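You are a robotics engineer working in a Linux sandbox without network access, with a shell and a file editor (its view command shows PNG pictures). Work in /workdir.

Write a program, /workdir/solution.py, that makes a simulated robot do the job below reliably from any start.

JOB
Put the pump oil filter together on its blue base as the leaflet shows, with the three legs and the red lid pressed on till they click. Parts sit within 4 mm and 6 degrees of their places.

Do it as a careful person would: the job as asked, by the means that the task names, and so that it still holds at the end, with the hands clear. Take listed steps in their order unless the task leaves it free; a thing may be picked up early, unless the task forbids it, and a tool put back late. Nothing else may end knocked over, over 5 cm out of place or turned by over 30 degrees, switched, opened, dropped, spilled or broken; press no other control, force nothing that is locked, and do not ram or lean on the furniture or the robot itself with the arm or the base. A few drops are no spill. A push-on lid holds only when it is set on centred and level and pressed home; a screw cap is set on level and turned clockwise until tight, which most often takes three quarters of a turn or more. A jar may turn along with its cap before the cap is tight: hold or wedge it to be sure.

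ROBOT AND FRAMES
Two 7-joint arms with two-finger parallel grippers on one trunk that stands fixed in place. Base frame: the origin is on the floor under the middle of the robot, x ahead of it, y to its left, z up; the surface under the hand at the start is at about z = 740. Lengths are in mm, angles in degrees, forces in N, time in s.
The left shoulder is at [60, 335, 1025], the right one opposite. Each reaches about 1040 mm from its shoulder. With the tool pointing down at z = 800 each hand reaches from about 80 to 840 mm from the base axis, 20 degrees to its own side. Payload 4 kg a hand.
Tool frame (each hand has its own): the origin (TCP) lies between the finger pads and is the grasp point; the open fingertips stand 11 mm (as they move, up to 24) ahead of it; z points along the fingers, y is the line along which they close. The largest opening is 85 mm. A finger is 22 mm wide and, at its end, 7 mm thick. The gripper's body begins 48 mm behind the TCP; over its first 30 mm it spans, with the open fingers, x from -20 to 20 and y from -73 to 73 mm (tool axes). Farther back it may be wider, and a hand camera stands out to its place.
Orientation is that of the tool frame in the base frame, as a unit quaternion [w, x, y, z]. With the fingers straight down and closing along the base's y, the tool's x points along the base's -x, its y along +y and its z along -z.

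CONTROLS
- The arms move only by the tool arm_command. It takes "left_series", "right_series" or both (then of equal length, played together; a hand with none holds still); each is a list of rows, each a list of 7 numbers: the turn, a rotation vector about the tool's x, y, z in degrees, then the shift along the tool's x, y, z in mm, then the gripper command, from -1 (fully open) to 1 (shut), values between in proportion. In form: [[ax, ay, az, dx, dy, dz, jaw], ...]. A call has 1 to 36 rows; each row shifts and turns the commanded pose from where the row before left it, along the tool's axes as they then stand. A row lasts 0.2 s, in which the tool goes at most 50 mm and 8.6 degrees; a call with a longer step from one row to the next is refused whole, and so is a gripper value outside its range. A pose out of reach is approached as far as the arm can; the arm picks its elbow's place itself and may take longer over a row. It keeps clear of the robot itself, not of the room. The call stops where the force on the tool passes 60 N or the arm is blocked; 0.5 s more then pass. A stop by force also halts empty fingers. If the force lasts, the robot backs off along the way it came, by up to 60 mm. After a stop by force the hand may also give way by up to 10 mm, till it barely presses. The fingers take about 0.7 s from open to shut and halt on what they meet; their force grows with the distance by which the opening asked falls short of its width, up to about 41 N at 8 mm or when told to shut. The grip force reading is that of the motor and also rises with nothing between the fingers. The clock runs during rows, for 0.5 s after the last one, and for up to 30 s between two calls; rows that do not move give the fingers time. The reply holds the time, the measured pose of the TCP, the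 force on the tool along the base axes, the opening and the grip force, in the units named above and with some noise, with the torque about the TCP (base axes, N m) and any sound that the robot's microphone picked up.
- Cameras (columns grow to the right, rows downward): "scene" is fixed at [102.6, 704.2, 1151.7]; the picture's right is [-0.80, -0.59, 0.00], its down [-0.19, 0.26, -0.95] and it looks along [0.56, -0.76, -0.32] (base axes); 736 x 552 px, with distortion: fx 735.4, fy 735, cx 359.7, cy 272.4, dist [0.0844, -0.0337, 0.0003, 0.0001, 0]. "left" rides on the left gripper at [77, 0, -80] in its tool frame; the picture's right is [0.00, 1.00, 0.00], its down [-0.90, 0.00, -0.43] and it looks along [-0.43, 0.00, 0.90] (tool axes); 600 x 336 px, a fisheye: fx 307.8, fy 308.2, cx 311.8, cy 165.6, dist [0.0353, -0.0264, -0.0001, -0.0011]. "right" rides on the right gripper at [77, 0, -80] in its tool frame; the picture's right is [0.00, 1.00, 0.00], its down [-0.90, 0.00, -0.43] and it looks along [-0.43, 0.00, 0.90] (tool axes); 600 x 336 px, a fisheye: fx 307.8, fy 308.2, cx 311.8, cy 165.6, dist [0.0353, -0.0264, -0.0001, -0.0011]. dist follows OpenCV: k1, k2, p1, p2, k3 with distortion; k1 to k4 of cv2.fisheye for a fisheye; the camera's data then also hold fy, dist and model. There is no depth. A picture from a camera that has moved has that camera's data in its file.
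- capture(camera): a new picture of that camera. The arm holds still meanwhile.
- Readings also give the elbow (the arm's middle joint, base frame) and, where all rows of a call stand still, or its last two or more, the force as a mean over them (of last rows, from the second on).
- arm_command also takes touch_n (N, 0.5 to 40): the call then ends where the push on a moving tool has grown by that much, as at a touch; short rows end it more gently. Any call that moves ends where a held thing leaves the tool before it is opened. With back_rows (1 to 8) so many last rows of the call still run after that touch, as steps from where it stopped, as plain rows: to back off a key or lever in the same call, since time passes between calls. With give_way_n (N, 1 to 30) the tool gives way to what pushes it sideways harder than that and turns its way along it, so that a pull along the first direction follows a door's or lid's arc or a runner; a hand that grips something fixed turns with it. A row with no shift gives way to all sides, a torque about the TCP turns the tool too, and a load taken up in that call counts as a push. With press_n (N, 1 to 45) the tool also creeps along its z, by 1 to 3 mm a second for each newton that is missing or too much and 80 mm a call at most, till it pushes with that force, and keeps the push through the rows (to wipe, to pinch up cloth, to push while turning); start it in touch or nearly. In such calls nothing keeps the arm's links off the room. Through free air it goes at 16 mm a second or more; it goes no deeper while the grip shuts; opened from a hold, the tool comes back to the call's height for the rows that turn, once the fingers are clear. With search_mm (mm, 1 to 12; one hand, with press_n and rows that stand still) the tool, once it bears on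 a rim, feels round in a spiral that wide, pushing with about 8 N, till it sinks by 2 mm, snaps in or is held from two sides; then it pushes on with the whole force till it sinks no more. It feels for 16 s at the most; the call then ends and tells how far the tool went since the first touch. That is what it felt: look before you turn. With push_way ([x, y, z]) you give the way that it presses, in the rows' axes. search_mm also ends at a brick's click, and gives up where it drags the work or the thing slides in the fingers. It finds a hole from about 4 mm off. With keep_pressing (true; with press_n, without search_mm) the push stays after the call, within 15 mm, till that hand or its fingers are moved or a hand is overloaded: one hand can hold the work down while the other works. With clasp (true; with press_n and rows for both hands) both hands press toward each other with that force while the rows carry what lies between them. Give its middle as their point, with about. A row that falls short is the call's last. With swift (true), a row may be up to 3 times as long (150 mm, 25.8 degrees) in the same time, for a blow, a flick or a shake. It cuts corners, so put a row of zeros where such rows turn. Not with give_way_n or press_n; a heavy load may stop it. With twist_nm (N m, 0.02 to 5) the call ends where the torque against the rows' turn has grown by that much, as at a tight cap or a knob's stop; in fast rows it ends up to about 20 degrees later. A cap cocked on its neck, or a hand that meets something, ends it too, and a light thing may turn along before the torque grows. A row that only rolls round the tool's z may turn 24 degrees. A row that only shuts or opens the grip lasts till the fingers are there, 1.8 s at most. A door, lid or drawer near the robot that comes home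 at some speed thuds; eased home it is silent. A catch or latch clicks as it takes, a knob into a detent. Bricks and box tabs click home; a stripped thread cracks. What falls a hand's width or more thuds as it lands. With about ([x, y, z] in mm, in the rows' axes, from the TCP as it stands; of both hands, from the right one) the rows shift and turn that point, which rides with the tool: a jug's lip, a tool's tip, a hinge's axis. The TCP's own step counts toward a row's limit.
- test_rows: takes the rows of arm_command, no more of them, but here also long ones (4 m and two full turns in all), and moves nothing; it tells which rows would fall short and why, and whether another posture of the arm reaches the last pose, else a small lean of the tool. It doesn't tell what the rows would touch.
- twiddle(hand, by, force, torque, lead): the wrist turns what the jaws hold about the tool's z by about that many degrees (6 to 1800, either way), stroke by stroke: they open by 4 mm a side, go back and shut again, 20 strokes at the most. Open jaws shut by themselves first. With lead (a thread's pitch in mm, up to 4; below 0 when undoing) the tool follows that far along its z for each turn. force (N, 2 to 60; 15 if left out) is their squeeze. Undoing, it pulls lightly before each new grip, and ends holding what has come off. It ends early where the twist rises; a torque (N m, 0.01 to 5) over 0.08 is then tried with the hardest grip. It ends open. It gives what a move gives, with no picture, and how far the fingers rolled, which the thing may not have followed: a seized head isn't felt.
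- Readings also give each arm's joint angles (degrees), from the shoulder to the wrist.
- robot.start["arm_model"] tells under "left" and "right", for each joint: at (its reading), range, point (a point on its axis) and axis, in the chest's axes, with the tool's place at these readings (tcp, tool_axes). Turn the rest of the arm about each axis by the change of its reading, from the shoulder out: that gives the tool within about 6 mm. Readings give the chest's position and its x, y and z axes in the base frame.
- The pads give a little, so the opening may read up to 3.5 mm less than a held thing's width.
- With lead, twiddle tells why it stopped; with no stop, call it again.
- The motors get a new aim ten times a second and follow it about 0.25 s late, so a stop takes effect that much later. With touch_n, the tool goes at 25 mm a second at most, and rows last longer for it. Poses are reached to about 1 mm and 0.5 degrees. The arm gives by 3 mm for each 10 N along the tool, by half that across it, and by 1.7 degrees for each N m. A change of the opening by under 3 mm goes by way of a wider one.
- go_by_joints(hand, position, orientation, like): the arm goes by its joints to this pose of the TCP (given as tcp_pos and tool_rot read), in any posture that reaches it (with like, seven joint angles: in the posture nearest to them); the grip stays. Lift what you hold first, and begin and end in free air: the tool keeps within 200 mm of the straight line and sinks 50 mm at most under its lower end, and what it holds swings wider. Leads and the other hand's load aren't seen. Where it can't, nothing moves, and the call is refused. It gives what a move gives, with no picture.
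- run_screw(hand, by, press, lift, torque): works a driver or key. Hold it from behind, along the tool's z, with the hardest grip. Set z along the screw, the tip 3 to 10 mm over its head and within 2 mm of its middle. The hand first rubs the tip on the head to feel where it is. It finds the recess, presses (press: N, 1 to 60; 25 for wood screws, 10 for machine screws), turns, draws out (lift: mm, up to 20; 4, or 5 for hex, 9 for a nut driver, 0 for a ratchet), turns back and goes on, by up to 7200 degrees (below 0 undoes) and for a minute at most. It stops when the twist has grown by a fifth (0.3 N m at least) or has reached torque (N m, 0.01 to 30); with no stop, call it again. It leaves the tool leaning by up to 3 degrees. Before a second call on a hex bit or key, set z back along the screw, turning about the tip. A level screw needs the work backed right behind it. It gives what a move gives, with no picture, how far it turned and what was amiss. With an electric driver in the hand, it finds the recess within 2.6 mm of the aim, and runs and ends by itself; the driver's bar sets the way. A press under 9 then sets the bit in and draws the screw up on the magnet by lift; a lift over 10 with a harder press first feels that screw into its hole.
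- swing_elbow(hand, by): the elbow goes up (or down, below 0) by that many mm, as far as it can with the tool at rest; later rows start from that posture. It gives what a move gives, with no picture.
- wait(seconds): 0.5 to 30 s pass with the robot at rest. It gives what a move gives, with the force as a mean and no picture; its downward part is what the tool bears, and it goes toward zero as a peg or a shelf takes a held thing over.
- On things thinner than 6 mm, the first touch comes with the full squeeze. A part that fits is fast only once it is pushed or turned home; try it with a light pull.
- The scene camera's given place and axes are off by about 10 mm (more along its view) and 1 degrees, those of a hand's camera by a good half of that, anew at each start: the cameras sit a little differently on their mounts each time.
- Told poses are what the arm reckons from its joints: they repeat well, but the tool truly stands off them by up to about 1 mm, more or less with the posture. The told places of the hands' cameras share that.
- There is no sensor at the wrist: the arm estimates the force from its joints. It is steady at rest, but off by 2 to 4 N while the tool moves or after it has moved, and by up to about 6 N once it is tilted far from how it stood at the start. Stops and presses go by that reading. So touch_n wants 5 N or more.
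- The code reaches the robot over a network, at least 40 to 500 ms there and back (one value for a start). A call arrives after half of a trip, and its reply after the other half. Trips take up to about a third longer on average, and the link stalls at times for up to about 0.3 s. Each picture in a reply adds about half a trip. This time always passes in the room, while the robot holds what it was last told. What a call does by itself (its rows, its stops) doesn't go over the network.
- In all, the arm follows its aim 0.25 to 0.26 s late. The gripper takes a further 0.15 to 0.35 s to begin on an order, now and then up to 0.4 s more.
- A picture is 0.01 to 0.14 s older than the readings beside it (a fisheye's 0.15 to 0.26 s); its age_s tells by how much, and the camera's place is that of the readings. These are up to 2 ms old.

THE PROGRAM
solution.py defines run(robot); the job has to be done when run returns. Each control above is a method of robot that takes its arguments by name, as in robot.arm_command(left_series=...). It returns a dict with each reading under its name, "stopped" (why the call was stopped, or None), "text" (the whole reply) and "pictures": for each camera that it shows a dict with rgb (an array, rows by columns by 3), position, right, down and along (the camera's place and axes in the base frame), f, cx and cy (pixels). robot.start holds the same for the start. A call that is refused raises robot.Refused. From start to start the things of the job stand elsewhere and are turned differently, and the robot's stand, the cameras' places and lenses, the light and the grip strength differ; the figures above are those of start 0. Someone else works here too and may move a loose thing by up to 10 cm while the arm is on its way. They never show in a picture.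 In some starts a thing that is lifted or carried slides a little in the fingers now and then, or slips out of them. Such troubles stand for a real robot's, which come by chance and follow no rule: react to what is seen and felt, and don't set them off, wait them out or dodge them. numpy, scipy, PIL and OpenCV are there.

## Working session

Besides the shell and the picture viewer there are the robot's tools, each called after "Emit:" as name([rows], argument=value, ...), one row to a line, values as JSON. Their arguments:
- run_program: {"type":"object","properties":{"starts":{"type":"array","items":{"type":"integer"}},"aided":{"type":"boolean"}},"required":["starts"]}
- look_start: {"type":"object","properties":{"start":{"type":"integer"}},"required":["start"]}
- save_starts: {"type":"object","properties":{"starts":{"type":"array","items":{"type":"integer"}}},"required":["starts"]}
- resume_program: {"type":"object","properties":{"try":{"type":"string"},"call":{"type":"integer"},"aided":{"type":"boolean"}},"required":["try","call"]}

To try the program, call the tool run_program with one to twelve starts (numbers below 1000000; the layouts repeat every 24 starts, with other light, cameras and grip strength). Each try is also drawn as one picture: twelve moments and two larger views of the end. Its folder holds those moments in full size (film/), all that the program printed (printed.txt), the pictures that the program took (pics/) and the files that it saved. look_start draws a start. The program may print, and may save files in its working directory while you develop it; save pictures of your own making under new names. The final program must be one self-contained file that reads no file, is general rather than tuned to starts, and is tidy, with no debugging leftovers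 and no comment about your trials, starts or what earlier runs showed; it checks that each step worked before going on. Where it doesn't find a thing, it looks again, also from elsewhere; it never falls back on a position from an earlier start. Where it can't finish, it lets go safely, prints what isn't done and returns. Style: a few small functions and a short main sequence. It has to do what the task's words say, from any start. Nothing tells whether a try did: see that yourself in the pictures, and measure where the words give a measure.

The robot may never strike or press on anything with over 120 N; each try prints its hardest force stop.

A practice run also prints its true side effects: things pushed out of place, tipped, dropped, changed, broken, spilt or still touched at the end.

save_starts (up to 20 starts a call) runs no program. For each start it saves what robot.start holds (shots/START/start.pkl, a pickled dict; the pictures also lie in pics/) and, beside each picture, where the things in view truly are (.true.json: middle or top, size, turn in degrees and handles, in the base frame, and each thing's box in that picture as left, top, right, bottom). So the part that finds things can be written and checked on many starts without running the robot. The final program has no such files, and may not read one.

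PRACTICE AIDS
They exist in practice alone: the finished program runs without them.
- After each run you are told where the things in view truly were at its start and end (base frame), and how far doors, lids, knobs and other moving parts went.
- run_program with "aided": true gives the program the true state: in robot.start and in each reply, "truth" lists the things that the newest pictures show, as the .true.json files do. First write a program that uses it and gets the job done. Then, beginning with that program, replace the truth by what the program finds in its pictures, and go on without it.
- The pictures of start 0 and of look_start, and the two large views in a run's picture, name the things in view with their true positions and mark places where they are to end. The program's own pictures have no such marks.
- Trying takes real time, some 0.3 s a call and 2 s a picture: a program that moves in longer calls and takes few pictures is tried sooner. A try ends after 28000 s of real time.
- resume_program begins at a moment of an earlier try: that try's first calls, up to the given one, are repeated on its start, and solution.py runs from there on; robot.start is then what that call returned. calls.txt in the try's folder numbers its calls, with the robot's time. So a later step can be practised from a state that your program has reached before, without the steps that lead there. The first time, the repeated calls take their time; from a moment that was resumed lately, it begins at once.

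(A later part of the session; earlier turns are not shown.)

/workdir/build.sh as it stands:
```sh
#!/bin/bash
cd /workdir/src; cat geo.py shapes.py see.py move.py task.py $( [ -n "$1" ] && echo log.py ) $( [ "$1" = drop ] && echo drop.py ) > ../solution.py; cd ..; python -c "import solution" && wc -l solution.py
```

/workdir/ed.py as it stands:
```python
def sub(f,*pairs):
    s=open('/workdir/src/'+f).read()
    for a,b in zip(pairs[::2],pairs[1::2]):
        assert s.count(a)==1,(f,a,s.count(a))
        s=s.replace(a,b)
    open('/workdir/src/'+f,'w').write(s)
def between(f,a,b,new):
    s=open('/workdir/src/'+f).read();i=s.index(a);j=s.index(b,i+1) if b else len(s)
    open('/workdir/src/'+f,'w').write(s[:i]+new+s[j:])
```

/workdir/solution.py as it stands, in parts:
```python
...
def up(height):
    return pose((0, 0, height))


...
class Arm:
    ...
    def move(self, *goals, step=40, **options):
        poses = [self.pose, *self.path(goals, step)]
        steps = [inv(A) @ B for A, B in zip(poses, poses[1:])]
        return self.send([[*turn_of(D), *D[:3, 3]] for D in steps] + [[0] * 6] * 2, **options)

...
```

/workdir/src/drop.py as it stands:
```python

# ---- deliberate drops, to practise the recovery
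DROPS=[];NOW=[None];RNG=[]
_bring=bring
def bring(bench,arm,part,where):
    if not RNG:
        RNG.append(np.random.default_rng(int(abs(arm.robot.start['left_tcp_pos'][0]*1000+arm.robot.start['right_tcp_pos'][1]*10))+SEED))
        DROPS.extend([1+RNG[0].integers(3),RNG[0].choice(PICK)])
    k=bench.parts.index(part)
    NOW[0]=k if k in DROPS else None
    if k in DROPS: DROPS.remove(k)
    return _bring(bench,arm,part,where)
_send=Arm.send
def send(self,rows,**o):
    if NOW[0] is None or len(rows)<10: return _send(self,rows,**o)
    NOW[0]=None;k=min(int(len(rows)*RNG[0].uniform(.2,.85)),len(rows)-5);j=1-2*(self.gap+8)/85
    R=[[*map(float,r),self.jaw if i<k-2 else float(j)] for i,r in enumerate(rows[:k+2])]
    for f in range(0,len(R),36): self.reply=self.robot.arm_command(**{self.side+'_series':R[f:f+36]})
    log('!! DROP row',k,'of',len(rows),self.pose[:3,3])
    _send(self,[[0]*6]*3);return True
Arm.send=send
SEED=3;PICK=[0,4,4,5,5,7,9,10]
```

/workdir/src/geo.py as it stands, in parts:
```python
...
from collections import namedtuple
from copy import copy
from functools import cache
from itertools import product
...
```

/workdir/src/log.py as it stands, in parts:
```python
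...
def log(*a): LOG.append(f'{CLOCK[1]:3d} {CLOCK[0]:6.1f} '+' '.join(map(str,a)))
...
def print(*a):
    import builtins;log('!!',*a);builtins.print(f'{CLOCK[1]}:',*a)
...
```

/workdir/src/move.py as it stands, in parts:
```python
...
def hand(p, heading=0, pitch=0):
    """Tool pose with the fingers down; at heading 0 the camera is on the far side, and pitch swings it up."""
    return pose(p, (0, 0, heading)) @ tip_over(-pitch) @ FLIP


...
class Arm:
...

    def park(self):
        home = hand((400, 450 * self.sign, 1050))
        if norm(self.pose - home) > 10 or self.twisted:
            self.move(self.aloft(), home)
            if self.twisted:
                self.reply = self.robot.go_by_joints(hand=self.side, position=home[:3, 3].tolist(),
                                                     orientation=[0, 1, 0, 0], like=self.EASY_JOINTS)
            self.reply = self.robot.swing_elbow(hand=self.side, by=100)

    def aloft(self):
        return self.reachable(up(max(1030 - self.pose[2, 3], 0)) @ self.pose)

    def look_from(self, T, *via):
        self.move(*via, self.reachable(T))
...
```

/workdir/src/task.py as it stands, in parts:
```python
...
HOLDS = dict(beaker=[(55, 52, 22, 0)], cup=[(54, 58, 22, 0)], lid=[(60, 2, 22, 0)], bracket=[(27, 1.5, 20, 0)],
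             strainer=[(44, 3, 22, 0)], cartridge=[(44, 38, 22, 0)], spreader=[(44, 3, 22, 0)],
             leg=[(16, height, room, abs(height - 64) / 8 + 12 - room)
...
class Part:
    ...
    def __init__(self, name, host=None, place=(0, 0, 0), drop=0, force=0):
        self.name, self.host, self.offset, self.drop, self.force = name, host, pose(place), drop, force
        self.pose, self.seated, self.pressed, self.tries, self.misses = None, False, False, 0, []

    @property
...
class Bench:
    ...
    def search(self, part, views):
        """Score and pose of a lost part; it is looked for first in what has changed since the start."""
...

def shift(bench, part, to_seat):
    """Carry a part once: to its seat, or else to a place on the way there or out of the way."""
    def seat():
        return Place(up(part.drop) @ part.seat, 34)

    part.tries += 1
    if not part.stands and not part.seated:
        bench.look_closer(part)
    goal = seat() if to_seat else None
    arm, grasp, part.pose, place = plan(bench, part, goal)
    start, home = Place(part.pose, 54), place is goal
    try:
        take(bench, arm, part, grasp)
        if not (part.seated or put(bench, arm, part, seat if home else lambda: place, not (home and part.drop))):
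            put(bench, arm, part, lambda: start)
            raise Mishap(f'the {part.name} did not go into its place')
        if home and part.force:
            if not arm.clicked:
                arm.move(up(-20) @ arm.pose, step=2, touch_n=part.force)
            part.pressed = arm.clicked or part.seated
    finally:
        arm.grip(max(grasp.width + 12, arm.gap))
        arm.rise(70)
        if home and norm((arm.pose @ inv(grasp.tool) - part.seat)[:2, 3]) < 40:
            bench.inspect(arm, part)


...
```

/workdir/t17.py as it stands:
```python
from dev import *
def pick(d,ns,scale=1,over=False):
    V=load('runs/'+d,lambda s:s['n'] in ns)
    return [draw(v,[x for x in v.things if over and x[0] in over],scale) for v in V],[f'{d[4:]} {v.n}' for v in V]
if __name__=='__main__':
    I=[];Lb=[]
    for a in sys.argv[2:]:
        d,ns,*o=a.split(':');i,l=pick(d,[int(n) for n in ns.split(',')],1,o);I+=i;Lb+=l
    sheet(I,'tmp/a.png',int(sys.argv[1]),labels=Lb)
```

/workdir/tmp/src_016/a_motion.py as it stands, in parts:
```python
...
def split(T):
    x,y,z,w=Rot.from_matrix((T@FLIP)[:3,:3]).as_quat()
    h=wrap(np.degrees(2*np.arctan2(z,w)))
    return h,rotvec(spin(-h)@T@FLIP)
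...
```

```bash
cd /workdir && for d in runs/021_start*; do python - "$d" <<'EOF'
import re,sys
import numpy as np
d=sys.argv[1];snaps=[];big=[];other=[]
for l in open(d+'/log.txt'):
    m=re.search(r'^ *(\d+) +\S+ +([lr]) (\S+) .* F \[([^\]]*)\]',l)
    if m:
        F=np.array(m[4].split(),float)
        if 'snap' in l: snaps.append(int(m[1]))
        if np.linalg.norm(F)>12: big.append((int(m[1]),m[3],round(np.linalg.norm(F))))
        if 'STOP' in l and ('touch' not in l.split('STOP')[1] or m[3].split('.')[-1] not in('lower','shift')): other.append((m[1],m[3],l.split('STOP')[1].strip()[:40]))
    if 'LOGERR' in l or 'lower False' in l: other.append(l.strip()[:60])
print(d[5:],'snaps',snaps,'big',big,other)
EOF
done; ./L 021_start53 118 150 a | cut -c1-150 | grep -v "overview\|park\|swing"
```

```text
021_start50 snaps [60, 76, 93, 199] big [] []
021_start51 snaps [59, 77, 91, 184] big [(184, 'assemble.shift', 29)] []
021_start52 snaps [58, 72, 87, 197] big [(197, 'assemble.shift', 18)] []
021_start53 snaps [58, 73, 87, 204] big [(204, 'assemble.shift', 23)] []
021_start54 snaps [61, 75, 90, 196] big [] ['120  300.4 lower False off [ 0.5  0.1 17.1] bracket@[666.9 -', ('126', 'put.lower', 'stopped in row 3 (right hand): it sank a')]
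021_start55 snaps [57, 73, 90, 207] big [(207, 'assemble.shift', 25)] [('131', 'bring.travel', 'stopped in row 13 (right hand): the held')]
021_start56 snaps [59, 75, 92, 191] big [(191, 'assemble.shift', 17)] []
021_start57 snaps [58, 72, 88, 187] big [(187, 'assemble.shift', 20)] []
021_start58 snaps [59, 74, 89, 198] big [(198, 'assemble.shift', 22)] []
021_start59 snaps [58, 73, 87, 197] big [(186, 'assemble.shift', 18), (197, 'assemble.shift', 20)] []
021_start60 snaps [59, 73, 88, 180] big [] []
021_start61 snaps [57, 73, 88, 185] big [(185, 'assemble.shift', 14)] []
118 r shift.grip 1 [697. 17.5 924.3] F [-0.2 -0.1 1.7] gap 66.2 q [ 22 55 -25 48 28 66 -27] 
119 r shift.rise 6 [696.4 17.7 994.5] F [ 0.5 -0.7 2. ] gap 66.2 q [ 23 53 -25 38 26 77 -23] 
121 r inspect.look_from 5 [ 721.1 -69.7 1054.7] F [-1. -1.1 1.3] gap 66.2 q [ 16 50 -26 32 24 84 -14] 
122 seatfit cup 0.88
122 INSPECT None True False cup@[702.1 18.6 843.7] t0.3 ERR[-1. -0.5 0.7] t0 off [0.7 0.2 1. ]
122 == PLAN strainer left grasp [-6.1 0. 27.2] lean 16 head -45 seat
125 l take.travel 19 [685.3 223.5 827.4] F [-1.7 -0.2 -0.3] gap 66.2 q [ -4 49 -16 78 3 42 38] 
127 l shift.take 17 {'touch_n': 8} [684.2 222.5 768. ] F [-0.9 -0.9 -0.3] gap 66.2 q [ -2 54 -14 80 3 34 34] 
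129 l take.grip 1 [686. 221.6 774.8] F [-4.4 0.1 9.2] gap 32.9 q [ -2 53 -14 81 3 34 34] 
130 l shift.grip 1 [685.9 222.2 776. ] F [-1.1 -0.9 -1. ] gap 56.2 q [ -2 53 -13 81 3 34 34] 
131 l shift.rise 6 [685.2 222.7 838.2] F [-1.4 0.2 -1.1] gap 56.2 q [ -3 48 -14 78 2 42 33] 
131 !! the fingers missed the strainer
145 recheck 0.72 rack@[780.6 285.4 740. ] t0.0 moved [-0.4 0.3 0. ]
145 recheck 0.82 strainer@[701.7 221.3 740. ] t0.0 ERR[-0.3 0.3 0. ] t0 moved [13.5 2.3 0. ]
145 == PLAN strainer left grasp [-6.1 0. 27.2] lean 16 head -39 seat
148 l take.travel 19 [696.5 226.1 826.7] F [-1.1 -1.3 -0.3] gap 66.2 q [ -2 49 -14 76 3 41 31] 
150 l shift.take 16 {'touch_n': 8} [696.3 225. 767. ] F [-0.9 -0.6 0.1] gap 66.2 q [ 0 54 -11 79 2 33 26] 
```

```bash
cd /workdir && awk '$1>=122 && $1<=131' runs/021_start53/log.txt | sed -E 's/ +/ /g' | cut -c1-150 | grep -v "park\|swing"; awk '$1>=148 && $1<=156' runs/021_start53/log.txt | sed -E 's/ +/ /g' | cut -c1-150; python t17.py 2 021_start53:126,128,149,151:strainer; grep -h "PLAN \(strainer\|spreader\|lid\)" runs/021*/log.txt runs/020*/log.txt runs/015*/log.txt| awk '{print $5, $(NF-3)}' | sort | uniq -c
```

```text
122 302.0 recheck 0.80 bracket@[701.4 18.5 856.7] t0.4 ERR[-1.4 -0.1 0.3] t0 moved [ 0.3 -0.1 -0. ]
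122 302.0 seatfit cup 0.88
122 302.0 INSPECT None True False cup@[702.1 18.6 843.7] t0.3 ERR[-1. -0.5 0.7] t0 off [0.7 0.2 1. ]
122 302.0 == PLAN strainer left grasp [-6.1 0. 27.2] lean 16 head -45 seat
125 312.5 l take.travel 19 [685.3 223.5 827.4] F [-1.7 -0.2 -0.3] gap 66.2 q [ -4 49 -16 78 3 42 38] 
126 312.5 recheck 0.92 strainer@[688.6 218.7 740. ] t0.0 ERR[-1.4 0.7 0. ] t0 moved [-0.9 0.1 0. ]
127 317.0 l shift.take 17 {'touch_n': 8} [684.2 222.5 768. ] F [-0.9 -0.9 -0.3] gap 66.2 q [ -2 54 -14 80 3 34 34] 
128 317.0 recheck 0.86 strainer@[688.2 219. 740. ] t0.0 ERR[-1.8 1. 0. ] t0 moved [-0.3 0.2 0. ]
129 319.5 l take.grip 1 [686. 221.6 774.8] F [-4.4 0.1 9.2] gap 32.9 q [ -2 53 -14 81 3 34 34] 
130 322.1 l shift.grip 1 [685.9 222.2 776. ] F [-1.1 -0.9 -1. ] gap 56.2 q [ -2 53 -13 81 3 34 34] 
131 324.0 l shift.rise 6 [685.2 222.7 838.2] F [-1.4 0.2 -1.1] gap 56.2 q [ -3 48 -14 78 2 42 33] 
131 324.0 !! the fingers missed the strainer
148 358.8 l take.travel 19 [696.5 226.1 826.7] F [-1.1 -1.3 -0.3] gap 66.2 q [ -2 49 -14 76 3 41 31] 
149 358.8 recheck 0.92 strainer@[701. 221.2 740. ] t0.0 ERR[-1. 0.2 0. ] t0 moved [-0.7 -0.1 0. ]
150 363.1 l shift.take 16 {'touch_n': 8} [696.3 225. 767. ] F [-0.9 -0.6 0.1] gap 66.2 q [ 0 54 -11 79 2 33 26] 
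151 363.1 recheck 0.87 strainer@[700.6 221.1 740. ] t0.0 ERR[-1.4 0.2 0. ] t0 moved [-0.3 -0. 0. ]
152 365.5 l take.grip 1 [696.4 224.7 767.2] F [-0.7 -0.5 -0.3] gap 44.4 q [ 0 54 -11 79 2 33 26] 
153 372.4 l bring.travel 31 [697.7 19.9 991.1] F [-1. -1.1 -2.3] gap 44.4 q [23 48 -7 46 4 71 5] 
154 372.4 in_fingers 0.76 strainer@[702.5 17.4 963.8] t0.5 ERR[-1.5 0.3 -0.4] t1 moved [-0. -0.1 -0.1]
154 372.4 recheck 0.78 bracket@[701.7 18.8 856.7] t0.4 ERR[-1.1 0.2 0.3] t0 moved [ 0.6 0.3 -0. ]
155 374.3 l put.lower 3 [698.2 21.5 988.2] F [-2. -1. -0.8] gap 44.4 q [22 48 -7 47 4 69 5] 
156 377.6 l put.lower 13 {'touch_n': 8} [696.8 22.2 956.2] F [-0.8 0.1 -0.8] gap 44.4 q [22 48 -7 52 4 64 5] 
156 377.6 lower True off [-1. 0.5 0.2] strainer@[702.6 18.9 928.7] t0.3 ERR[ -1.4 1.9 -35.4] t1
      6 lid 0
      1 lid 1
      8 lid 16
     21 lid 8
     11 spreader 0
      3 spreader 16
      2 spreader 24
      1 spreader 32
     18 spreader 8
      7 strainer 0
      5 strainer 16
     24 strainer 8
```

View /workdir/tmp/a.png

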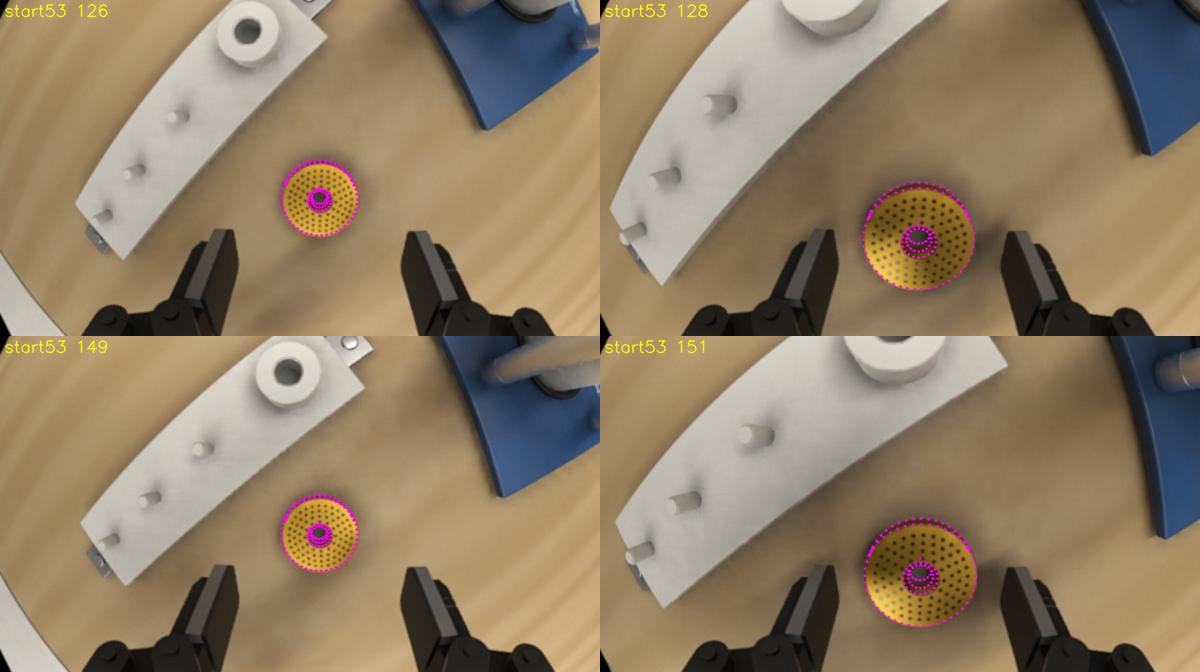

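```bash
cd /workdir && awk '$1>=176 && $1<=204' runs/021_start59/log.txt | sed -E 's/ +/ /g; s/ q \[[^]]*\]//' | cut -c1-150 | grep -v "park\|swing"; echo; awk '$1>=113 && $1<=132' runs/021_start54/log.txt | sed -E 's/ +/ /g; s/ q \[[^]]*\]//' | cut -c1-170 | grep -v "park\|swing"
```

```text
176 410.0 l take.travel 18 [ 484.4 -134.2 832.6] F [-1.1 -0.2 -0.8] gap 82.0 
177 410.0 recheck 0.84 lid@[ 483.9 -134.7 740. ] t0.0 ERR[-1.1 1.3 0. ] t0 moved [-1.8 2.1 -0. ]
178 414.7 l shift.take 19 {'touch_n': 8} [ 481.9 -132.6 761.8] F [-0.3 -1. -1. ] gap 82.0 
179 414.7 recheck 0.84 lid@[ 483.4 -134.2 740. ] t0.0 ERR[-1.6 1.8 0. ] t0 moved [-0.5 0.5 0. ]
180 416.9 l take.grip 1 [ 482.1 -132.7 762.2] F [-0.8 -0.6 -0.3] gap 59.6 
181 424.4 l bring.travel 34 [657.8 35.9 986.6] F [ 1.1 1. -2. ] gap 59.6 
182 424.4 in_fingers 0.85 lid@[659.2 34.5 964.6] t0.2 ERR[-1.8 1.5 0.5] t0 moved [ 0. -0.1 0.2]
182 424.4 recheck 0.79 bracket@[658.5 34.9 856.5] t0.3 ERR[-1.6 -0.4 0.2] t0 moved [-0.5 0.3 -0. ]
183 426.0 l put.lower 3 [657.5 36.3 983.6] F [ 1.2 0.4 -1.4] gap 59.6 
184 430.0 l put.lower 23 {'touch_n': 8} [658.4 36.7 947. ] F [-0.8 -0.6 1.4] gap 59.6 STOP touch 
185 430.0 in_fingers 0.67 lid@[659.5 36.1 923.5] t4.8 ERR[-3.2 2.6 2.1] t10 moved [-0.6 0.8 -1.5]
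185 430.0 lower True off [0.5 1. 2.1] lid@[658.9 35.1 921.4] t0.2 ERR[-4.1 2.1 2.3] t10
186 433.5 l assemble.shift 13 {'touch_n': 35} [659. 35.9 942. ] F [-3.2 1.2 17.9] gap 59.6 
187 435.6 l shift.grip 1 [658.8 35.8 942.5] F [-0.2 -0.4 -1.2] gap 72.8 
188 437.4 l shift.rise 6 [659.4 35.7 997. ] F [0.8 0.1 0.4] gap 72.8 
190 439.3 l inspect.look_from 5 [ 688.9 107. 1056.7] F [-0.2 -0.3 -2. ] gap 72.8 
191 439.3 recheck 0.75 bracket@[659. 34.7 856.5] t0.3 ERR[-1.1 -0.6 0.2] t0 moved [ 0.5 -0.2 -0. ]
191 439.3 seatfit lid 0.89
191 439.3 INSPECT None True False lid@[658.9 35.5 922.5] t0.6 ERR[-1.2 0.6 1.2] t0 off [-0.4 0.6 1.1]
191 439.3 == PLAN lid left grasp [-5.2 0. 23.3] lean 16 head 44 seat
192 444.6 l take.travel 19 [ 654.8 32.1 1005.6] F [ 0.3 0.7 -0.6] gap 82.7 
193 444.6 recheck 0.87 lid@[658.7 34.6 922.5] t0.6 ERR[-1.4 -0.5 1.2] t0 moved [-0.2 -1. -0. ]
194 448.9 l shift.take 17 {'touch_n': 8} [656.2 29.4 946.3] F [-0.3 0. -0.7] gap 82.7 
195 448.9 recheck 0.81 lid@[658.6 34.2 922.5] t0.6 ERR[-1.5 -0.9 1.2] t0 moved [-0.1 -0.4 -0. ]
196 451.2 l take.grip 1 [656.3 29.6 946.2] F [0.9 0.4 0.3] gap 59.6 
197 454.4 l assemble.shift 13 {'touch_n': 35} [656.8 29.2 942.7] F [-4.5 2. 19.7] gap 59.6 snap
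198 456.1 l shift.grip 1 [657.5 29.2 942.7] F [ 0.6 1.1 -1.2] gap 72.8 
199 457.9 l shift.rise 6 [646.2 36.8 996.5] F [-0.1 0.8 -2.6] gap 72.8 
201 459.8 l inspect.look_from 5 [ 567. 79.6 1056.3] F [ 0.3 2.1 -1.9] gap 72.8 
202 459.8 recheck 0.77 bracket@[659.2 33.5 856.5] t0.3 ERR[-0.9 -1.8 0.2] t0 moved [ 0.2 -1.2 -0. ]
202 459.8 seatfit lid 0.85
202 459.8 INSPECT None True True lid@[660.1 33.6 920.4] t0.7 ERR[-1. -1.5 0.1] t0 off [ 0.4 -0.2 -1. ]
202 459.8 == PLAN funnel left grasp [-2.7 0. 61.1] lean 8 head -60 seat
203 466.0 l take.travel 24 [722.4 426.7 935.4] F [ 0.6 1.4 -1.5] gap 78.8 
204 466.0 recheck 0.88 funnel@[724.6 423.7 740. ] t0.0 ERR[-0.4 -0.3 -0. ] t0 moved [ 0.2 0.2 -0. ]

113 286.4 r take.grip 1 [554.5 80.3 767.2] F [ 0.2 -1.9 -2.2] gap 27.8 
114 292.2 r bring.travel 26 [610.1 -61.5 937.6] F [-1.3 -0.2 -2.8] gap 27.8 
115 292.2 in_fingers 0.89 bracket@[665.3 -56.5 910.9] t0.2 ERR[-0.8 -1.6 1.7] t0 moved [ 0.4 -0.3 0.6]
115 292.2 recheck 0.81 base@[666.6 -56.5 740. ] t0.0 ERR[ 2.1 0.3 -0. ] t0 moved [ 1.7 -0.5 -0. ]
116 295.0 r bring.travel 8 [611.5 -63. 936.7] F [-1.6 0.5 -4.1] gap 27.8 
117 295.0 in_fingers 0.88 bracket@[666.5 -57.1 909.8] t0.1 ERR[-0.8 -1.1 1.8] t1 moved [ 0. -0. -0.]
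117 295.0 recheck 0.81 base@[666.9 -56.3 740. ] t0.0 ERR[ 2.4 0.4 -0. ] t0 moved [ 0.3 0.1 -0. ]
118 296.7 r put.lower 3 [612.2 -62.6 933.9] F [ 0. 0.3 -2.3] gap 27.8 
119 300.4 r put.lower 26 {'touch_n': 8} [612.3 -62.5 900.5] F [-0.9 -0.9 -3.2] gap 27.8 STOP touch 
120 300.4 in_fingers 0.88 bracket@[667.5 -56.1 874.2] t0.6 ERR[-1.1 -1.1 0.4] t0 moved [ 0. -0. 0.1]
120 300.4 lower False off [ 0.5 0.1 17.1] bracket@[666.9 -56.3 857. ] t0.0 ERR[ -1.5 -1.3 -16. ] t0
121 302.8 r bring.travel 7 [611.3 -62.8 936.6] F [ 0.3 -1.3 -1.3] gap 27.8 
122 302.8 in_fingers 0.89 bracket@[666.2 -56.7 909.6] t0.3 ERR[-1.2 -0.7 2.1] t1 moved [0. 0. 0.]
122 302.8 recheck 0.81 base@[667. -56.6 740. ] t0.0 ERR[ 2.5 0.2 -0. ] t0 moved [ 0.1 -0.2 -0. ]
123 304.6 r put.lower 3 [612.2 -62.9 933.4] F [-1.3 -1.7 -2. ] gap 27.8 
124 308.1 r put.lower 26 {'touch_n': 8} [612. -62.3 900.5] F [-0.9 -2.6 0.3] gap 27.8 STOP touch 
125 308.1 in_fingers 0.88 bracket@[667.1 -55.9 874.2] t0.6 ERR[-1.4 -1.8 0.4] t0 moved [ 0. -0. 0.1]
126 315.9 r put.lower 3 {'press_n': 10, 'search_mm': 4, 'push_way': [-0.13562486195961876, -0.004581191729469835, 0.9907496704520129]} [608. -63.4 883.2] F [ 0.1 -2.3 -0.
126 315.9 lower True off [-3.6 -1.7 0.1] bracket@[667. -56.6 857. ] t0.0 ERR[ -1.5 -2.5 -16. ] t0
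127 317.4 r shift.grip 1 [608.2 -63.4 883.2] F [ 0.1 -1.7 -0.4] gap 39.2 
128 319.3 r shift.rise 6 [608.2 -63.8 953. ] F [-1.9 -0.6 -1.2] gap 39.2 
130 321.2 r inspect.look_from 5 [ 617. -153.1 1013.3] F [-0.5 -1.6 -3.2] gap 39.2 
131 321.2 recheck 0.77 base@[664.8 -57.6 740. ] t0.0 ERR[ 0.6 -0.9 -0. ] t0 moved [-2.2 -1. 0. ]
131 321.2 seatfit bracket 0.85
131 321.2 INSPECT None True False bracket@[664. -57.9 856.9] t0.6 ERR[-1.1 -1. 0.2] t0 off [-0.8 -0.4 -0.1]
131 321.2 == PLAN cup right grasp [-2.8 0. 79.5] lean 8 head 48 seat
132 325.4 r take.travel 13 [ 649.9 -207.1 892.7] F [-0.1 -1.7 -1. ] gap 76.2 
```

```bash
cd /workdir && grep -h -B3 "assemble.shift 1[0-9] {'touch_n': 35" runs/021*/log.txt | grep "touch_n" | sed -E 's/ +/ /g; s/ q \[[^]]*\]//' | cut -c1-150; grep -h "'touch_n': 25" runs/02[01]*/log.txt | sed -E 's/ +/ /g; s/ q \[[^]]*\]//' | cut -c1-150 | head; ls runs/021_start59; sed -n 186p runs/021_start59/calls.txt
```

```text
183 475.7 r put.lower 23 {'touch_n': 8} [439.4 -11.3 943. ] F [ 1. -2. 0.7] gap 59.7 STOP touch 
184 479.1 r assemble.shift 13 {'touch_n': 35} [440. -10.9 938.8] F [-4.5 -5.3 28.6] gap 59.7 snap
196 502.8 r put.lower 23 {'touch_n': 8} [ 636. -146.3 942.7] F [-0.8 1. 1.3] gap 59.2 STOP touch 
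197 506.2 r assemble.shift 13 {'touch_n': 35} [ 636.7 -145.6 936. ] F [-3.6 0.6 17.4] gap 58.8 snap
203 479.9 r put.lower 22 {'touch_n': 8} [695.4 16.5 945.1] F [-2.2 -0.6 3.7] gap 59.6 STOP touch 
204 483.1 r assemble.shift 13 {'touch_n': 35} [695.1 16.8 942.8] F [-7.5 -4.2 21.1] gap 59.6 snap
206 483.7 r put.lower 22 {'touch_n': 8} [450.9 -13.4 944.5] F [-1.7 1. -0.8] gap 58.8 STOP touch 
207 486.9 r assemble.shift 13 {'touch_n': 35} [451.6 -13. 939. ] F [-5.5 -4.9 23.5] gap 58.8 snap
190 494.5 r put.lower 23 {'touch_n': 8} [665.3 -0.5 944.4] F [-2.5 -1.3 2.1] gap 60.1 STOP touch 
191 498.0 r assemble.shift 13 {'touch_n': 35} [665.6 -0.1 937.1] F [-2.5 -3.3 16. ] gap 59.5 snap
186 472.3 r put.lower 23 {'touch_n': 8} [ 665.7 -134.6 944.2] F [-0.1 0.8 2.7] gap 59.6 STOP touch 
187 475.7 r assemble.shift 13 {'touch_n': 35} [ 666. -133.9 937.7] F [-2.2 1.2 19.4] gap 59.6 snap
197 498.5 r put.lower 23 {'touch_n': 8} [633.1 21.3 944.8] F [-1.3 1.3 1.9] gap 60.0 STOP touch 
198 501.8 r assemble.shift 13 {'touch_n': 35} [633.2 20.7 941.8] F [-6.7 -3.4 20.4] gap 60.0 snap
184 430.0 l put.lower 23 {'touch_n': 8} [658.4 36.7 947. ] F [-0.8 -0.6 1.4] gap 59.6 STOP touch 
186 433.5 l assemble.shift 13 {'touch_n': 35} [659. 35.9 942. ] F [-3.2 1.2 17.9] gap 59.6 
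194 448.9 l shift.take 17 {'touch_n': 8} [656.2 29.4 946.3] F [-0.3 0. -0.7] gap 82.7 
197 454.4 l assemble.shift 13 {'touch_n': 35} [656.8 29.2 942.7] F [-4.5 2. 19.7] gap 59.6 snap
184 428.0 l put.lower 23 {'touch_n': 8} [497.1 145.2 944.6] F [-0.6 0.4 0.9] gap 60.0 STOP touch 
185 431.2 l assemble.shift 13 {'touch_n': 35} [498.2 144.2 931.9] F [-1.8 -0.1 14.3] gap 60.0 snap
calls.txt
dev.pkl
film
film.png
log.txt
pics
printed.txt
solution.py
186 433.5 s arm_command
```

```bash
cd /workdir && cat > e.py <<'EOF'
from ed import *
sub('task.py','''strainer=[(44, 3, 22, 0)], cartridge=[(44, 38, 22, 0)], spreader=[(44, 3, 22, 0)],''','''strainer=[(44, 2, 22, 0)], cartridge=[(44, 38, 22, 0)], spreader=[(44, 2, 22, 0)],''',
'drop=81','drop=82','drop=19','drop=20',
'''        self.pose, self.seated, self.pressed, self.tries, self.misses = None, False, False, 0, []
''','''        self.pose, self.seated, self.pressed = None, False, False
        self.tries, self.extra_presses, self.misses = 0, 0, []
''',
'''        if home and part.force:
            if not arm.clicked:
                arm.move(up(-20) @ arm.pose, step=2, touch_n=part.force)
            part.pressed = arm.clicked or part.seated
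''','''        if home and part.force:
            press(arm, part)
''',
'''def shift(bench, part, to_seat):
''','''def press(arm, part):
    """Press till it clicks; a part that sits in its place and stays silent twice more has clicked before."""
    if not arm.clicked:
        arm.move(up(-26) @ arm.pose, step=2, touch_n=part.force)
    part.extra_presses = part.extra_presses + 1 if part.seated else 0
    part.pressed = arm.clicked or part.extra_presses > 1


def shift(bench, part, to_seat):
''')
EOF
python e.py && ./build.sh && grep -n -i "log\|debug\|truth\|open(\|pickle\|start [0-9]\|trial\|TODO" solution.py; sed -n '/^def take/,$p' solution.py
```

```text
1234 solution.py
233:    """One picture of a hand's camera, in a log colour space whose origin is the table's wood."""
237:        light = np.log(cv2.GaussianBlur(picture['rgb'].astype(np.float32), (0, 0), 0.7) + 20)
def take(bench, arm, part, grasp):
    """Close the hand on the part, after seeing from above and from between the fingers that it is there."""
    bench.make_way(arm)
    arm.jaw = max(1 - 2 * grasp.opening / 85, -1)
    arm.travel(up(60) @ part.pose @ grasp.tool, bench.relief())
    if not bench.confirm(part, arm.look()):
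        part.miss()
    goal = part.pose @ grasp.tool
    if arm.move(arm.reachable(up(45) @ goal), up(20) @ goal, goal, step=5, touch_n=8):
        raise Mishap(f'the hand met something on its way to the {part.name}')
    if not bench.confirm(part, arm.look()) and part.stands:
        raise Mishap(f'the {part.name} is not between the fingers')
    if not part.is_at(arm.pose @ inv(grasp.tool), 1.2, 3):
        arm.move(part.pose @ grasp.tool, step=2, touch_n=8)
    arm.grip(0)
    if abs(arm.gap - grasp.width) > 5:
        raise Mishap(f'the fingers missed the {part.name}')
    held = inv(arm.pose) @ part.pose
    arm.held, arm.width, arm.clicked = pose((0, -(held @ grasp.tool)[1, 3], 0)) @ held, arm.gap, False


def watch(arm, part):
    """See how the part now sits in the fingers; a leg only mirrors them, so its slide is left to the touch."""
    view = arm.look()
    if arm.gap < 0.9 * arm.width:
        raise Mishap(f'the {part.name} slipped out')
    part.pose = view.tool @ arm.held
    if part.name != 'leg':
        part.pose = in_fingers(part.name, part.pose, view)[1]
        arm.held = inv(view.tool) @ part.pose
    return view


def bring(bench, arm, part, where):
    """Carry the part to just over the place that where() gives, checking both by eye; returns the aim.

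    There is no aim if the base has gone or the arm doesn't get there."""
    hidden = False
    for turn in range(7):
        relief = bench.relief(part)
        aim = easiest(arm, part.name, where(), inv(arm.held), arm.gap + 12, relief, arm.pose)[1]
        off = at(arm.pose @ arm.held, BODIES[part.name][::20]) - at(aim, BODIES[part.name][::20])
        if turn and abs(off[:, :2]).max() < 2 + turn / 2:
            return aim
        arm.travel(aim @ inv(arm.held), relief, at(arm.held, BODIES[part.name][::7]))
        view = watch(arm, part)
        if norm(aim[:2, 3] - bench.base.pose[:2, 3]) < 70 and not hidden:
            hidden = not bench.follow_base([view], part)
            if hidden:
                arm.move(arm.reachable(up(20) @ arm.pose @ pose((0, 70, 0))), step=20)
                view = watch(arm, part)
                if not bench.follow_base([view], part):
                    return None
            if part.host is not bench.base and part.host.seated:
                host = part.host
                host.pose = refine(host.name, host.pose, [view], (0.2, 0.2, 0.01, 0.01, 0.01, 0.01), bench.around(host))
    return None


def lower(arm, part, aim, touch, feel):
    """Lower the part to the aim, or with touch till it bears; tells whether it got there."""
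    def short():
        return (arm.pose @ arm.held - aim)[2, 3]

    goal, on_table = aim @ inv(arm.held), at(aim, BODIES[part.name])[:, 2].min() < TABLE + 1
    arm.move(up(short() - 3) @ goal, step=5)
    arm.move(up(-20 * touch) @ goal, step=3, touch_n=8)
    if norm((arm.pose - goal)[:2, 3]) > 8:
        return False
    for last in (False, True):
        if short() > 2.5 and not arm.clicked:
            watch(arm, part)
        if arm.clicked or short() < (33 if on_table else 6 if part.force else 3):
            return True
        if last or not (feel or part.name == 'leg'):
            return False
        arm.send([[0] * 6] * 3, press_n=part.force or 10, search_mm=4, push_way=[float(c) for c in -arm.pose[2, :3]])


def put(bench, arm, part, where, touch=True):
    """Get the held part to the place that where() gives; tells whether that worked."""
    for attempt in range(3):
        aim = bring(bench, arm, part, where)
        if aim is None:
            break
        if lower(arm, part, aim, touch, attempt > 0):
            part.pose = aim
            return True
    return False


def press(arm, part):
    """Press till it clicks; a part that sits in its place and stays silent twice more has clicked before."""
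    if not arm.clicked:
        arm.move(up(-26) @ arm.pose, step=2, touch_n=part.force)
    part.extra_presses = part.extra_presses + 1 if part.seated else 0
    part.pressed = arm.clicked or part.extra_presses > 1


def shift(bench, part, to_seat):
    """Carry a part once: to its seat, or else to a place on the way there or out of the way."""
    def seat():
        return Place(up(part.drop) @ part.seat, 34)

    part.tries += 1
    if not part.stands and not part.seated:
        bench.look_closer(part)
    goal = seat() if to_seat else None
    arm, grasp, part.pose, place = plan(bench, part, goal)
    start, home = Place(part.pose, 54), place is goal
    try:
        take(bench, arm, part, grasp)
        if not (part.seated or put(bench, arm, part, seat if home else lambda: place, not (home and part.drop))):
            put(bench, arm, part, lambda: start)
            raise Mishap(f'the {part.name} did not go into its place')
        if home and part.force:
            press(arm, part)
    finally:
        arm.grip(max(grasp.width + 12, arm.gap))
        arm.rise(70)
        if home and norm((arm.pose @ inv(grasp.tool) - part.seat)[:2, 3]) < 40:
            bench.inspect(arm, part)


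def assemble(bench, part):
    """Get one part seated, through whatever goes amiss on the way."""
    for _ in range(12):
        try:
            if any(p.pose is None for p in (part, bench.base, bench.rack)):
                raise Mishap(f'the {part.name} has to be looked for')
            other = None if part.seated else bench.in_the_way(part)
            shift(bench, other or part, other is None)
        except Mishap as mishap:
            print(mishap)
            bench.survey()
            if part.pose is None and bench.base.pose is not None:
                bench.look_at_seat(part)
        if part.done:
            return True
    return False


def run(robot):
    bench = Bench(robot)
    try:
        bench.survey([view for arm in bench.arms for view in bench.calibrate(arm)])
        all(assemble(bench, part) for part in bench.parts)
    except (Mishap, robot.Refused) as mishap:
        print(mishap)
    bench.make_way(None)
    undone = [part.name for part in bench.parts if not part.done]
    print('Not done: ' + ', '.join(undone) if undone else 'The filter is put together.')
```

```bash
cd /workdir && cat > e.py <<'EOF'
from ed import *
sub('geo.py','from copy import copy\n','from contextlib import suppress\nfrom copy import copy\n')
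between('move.py','    def park(self):','    def aloft(self):','''    def park(self):
        """Go to the side, out of the other arm's way, and back into an easy posture."""
        home = hand((400, 450 * self.sign, 1050))
        if norm(self.pose - home) < 10 and not self.twisted:
            return
        self.move(self.aloft(), home)
        with suppress(self.robot.Refused):
            if self.twisted:
                self.reply = self.robot.go_by_joints(hand=self.side, position=home[:3, 3].tolist(),
                                                     orientation=[0, 1, 0, 0], like=self.EASY_JOINTS)
            self.reply = self.robot.swing_elbow(hand=self.side, by=100)

''')
EOF
python e.py && ./build.sh && cp solution.py tmp/clean_v1.py && md5sum solution.py
```

```text
1238 solution.py
f12cfbee8e9f6323555a6a7a4a367516  solution.py
```

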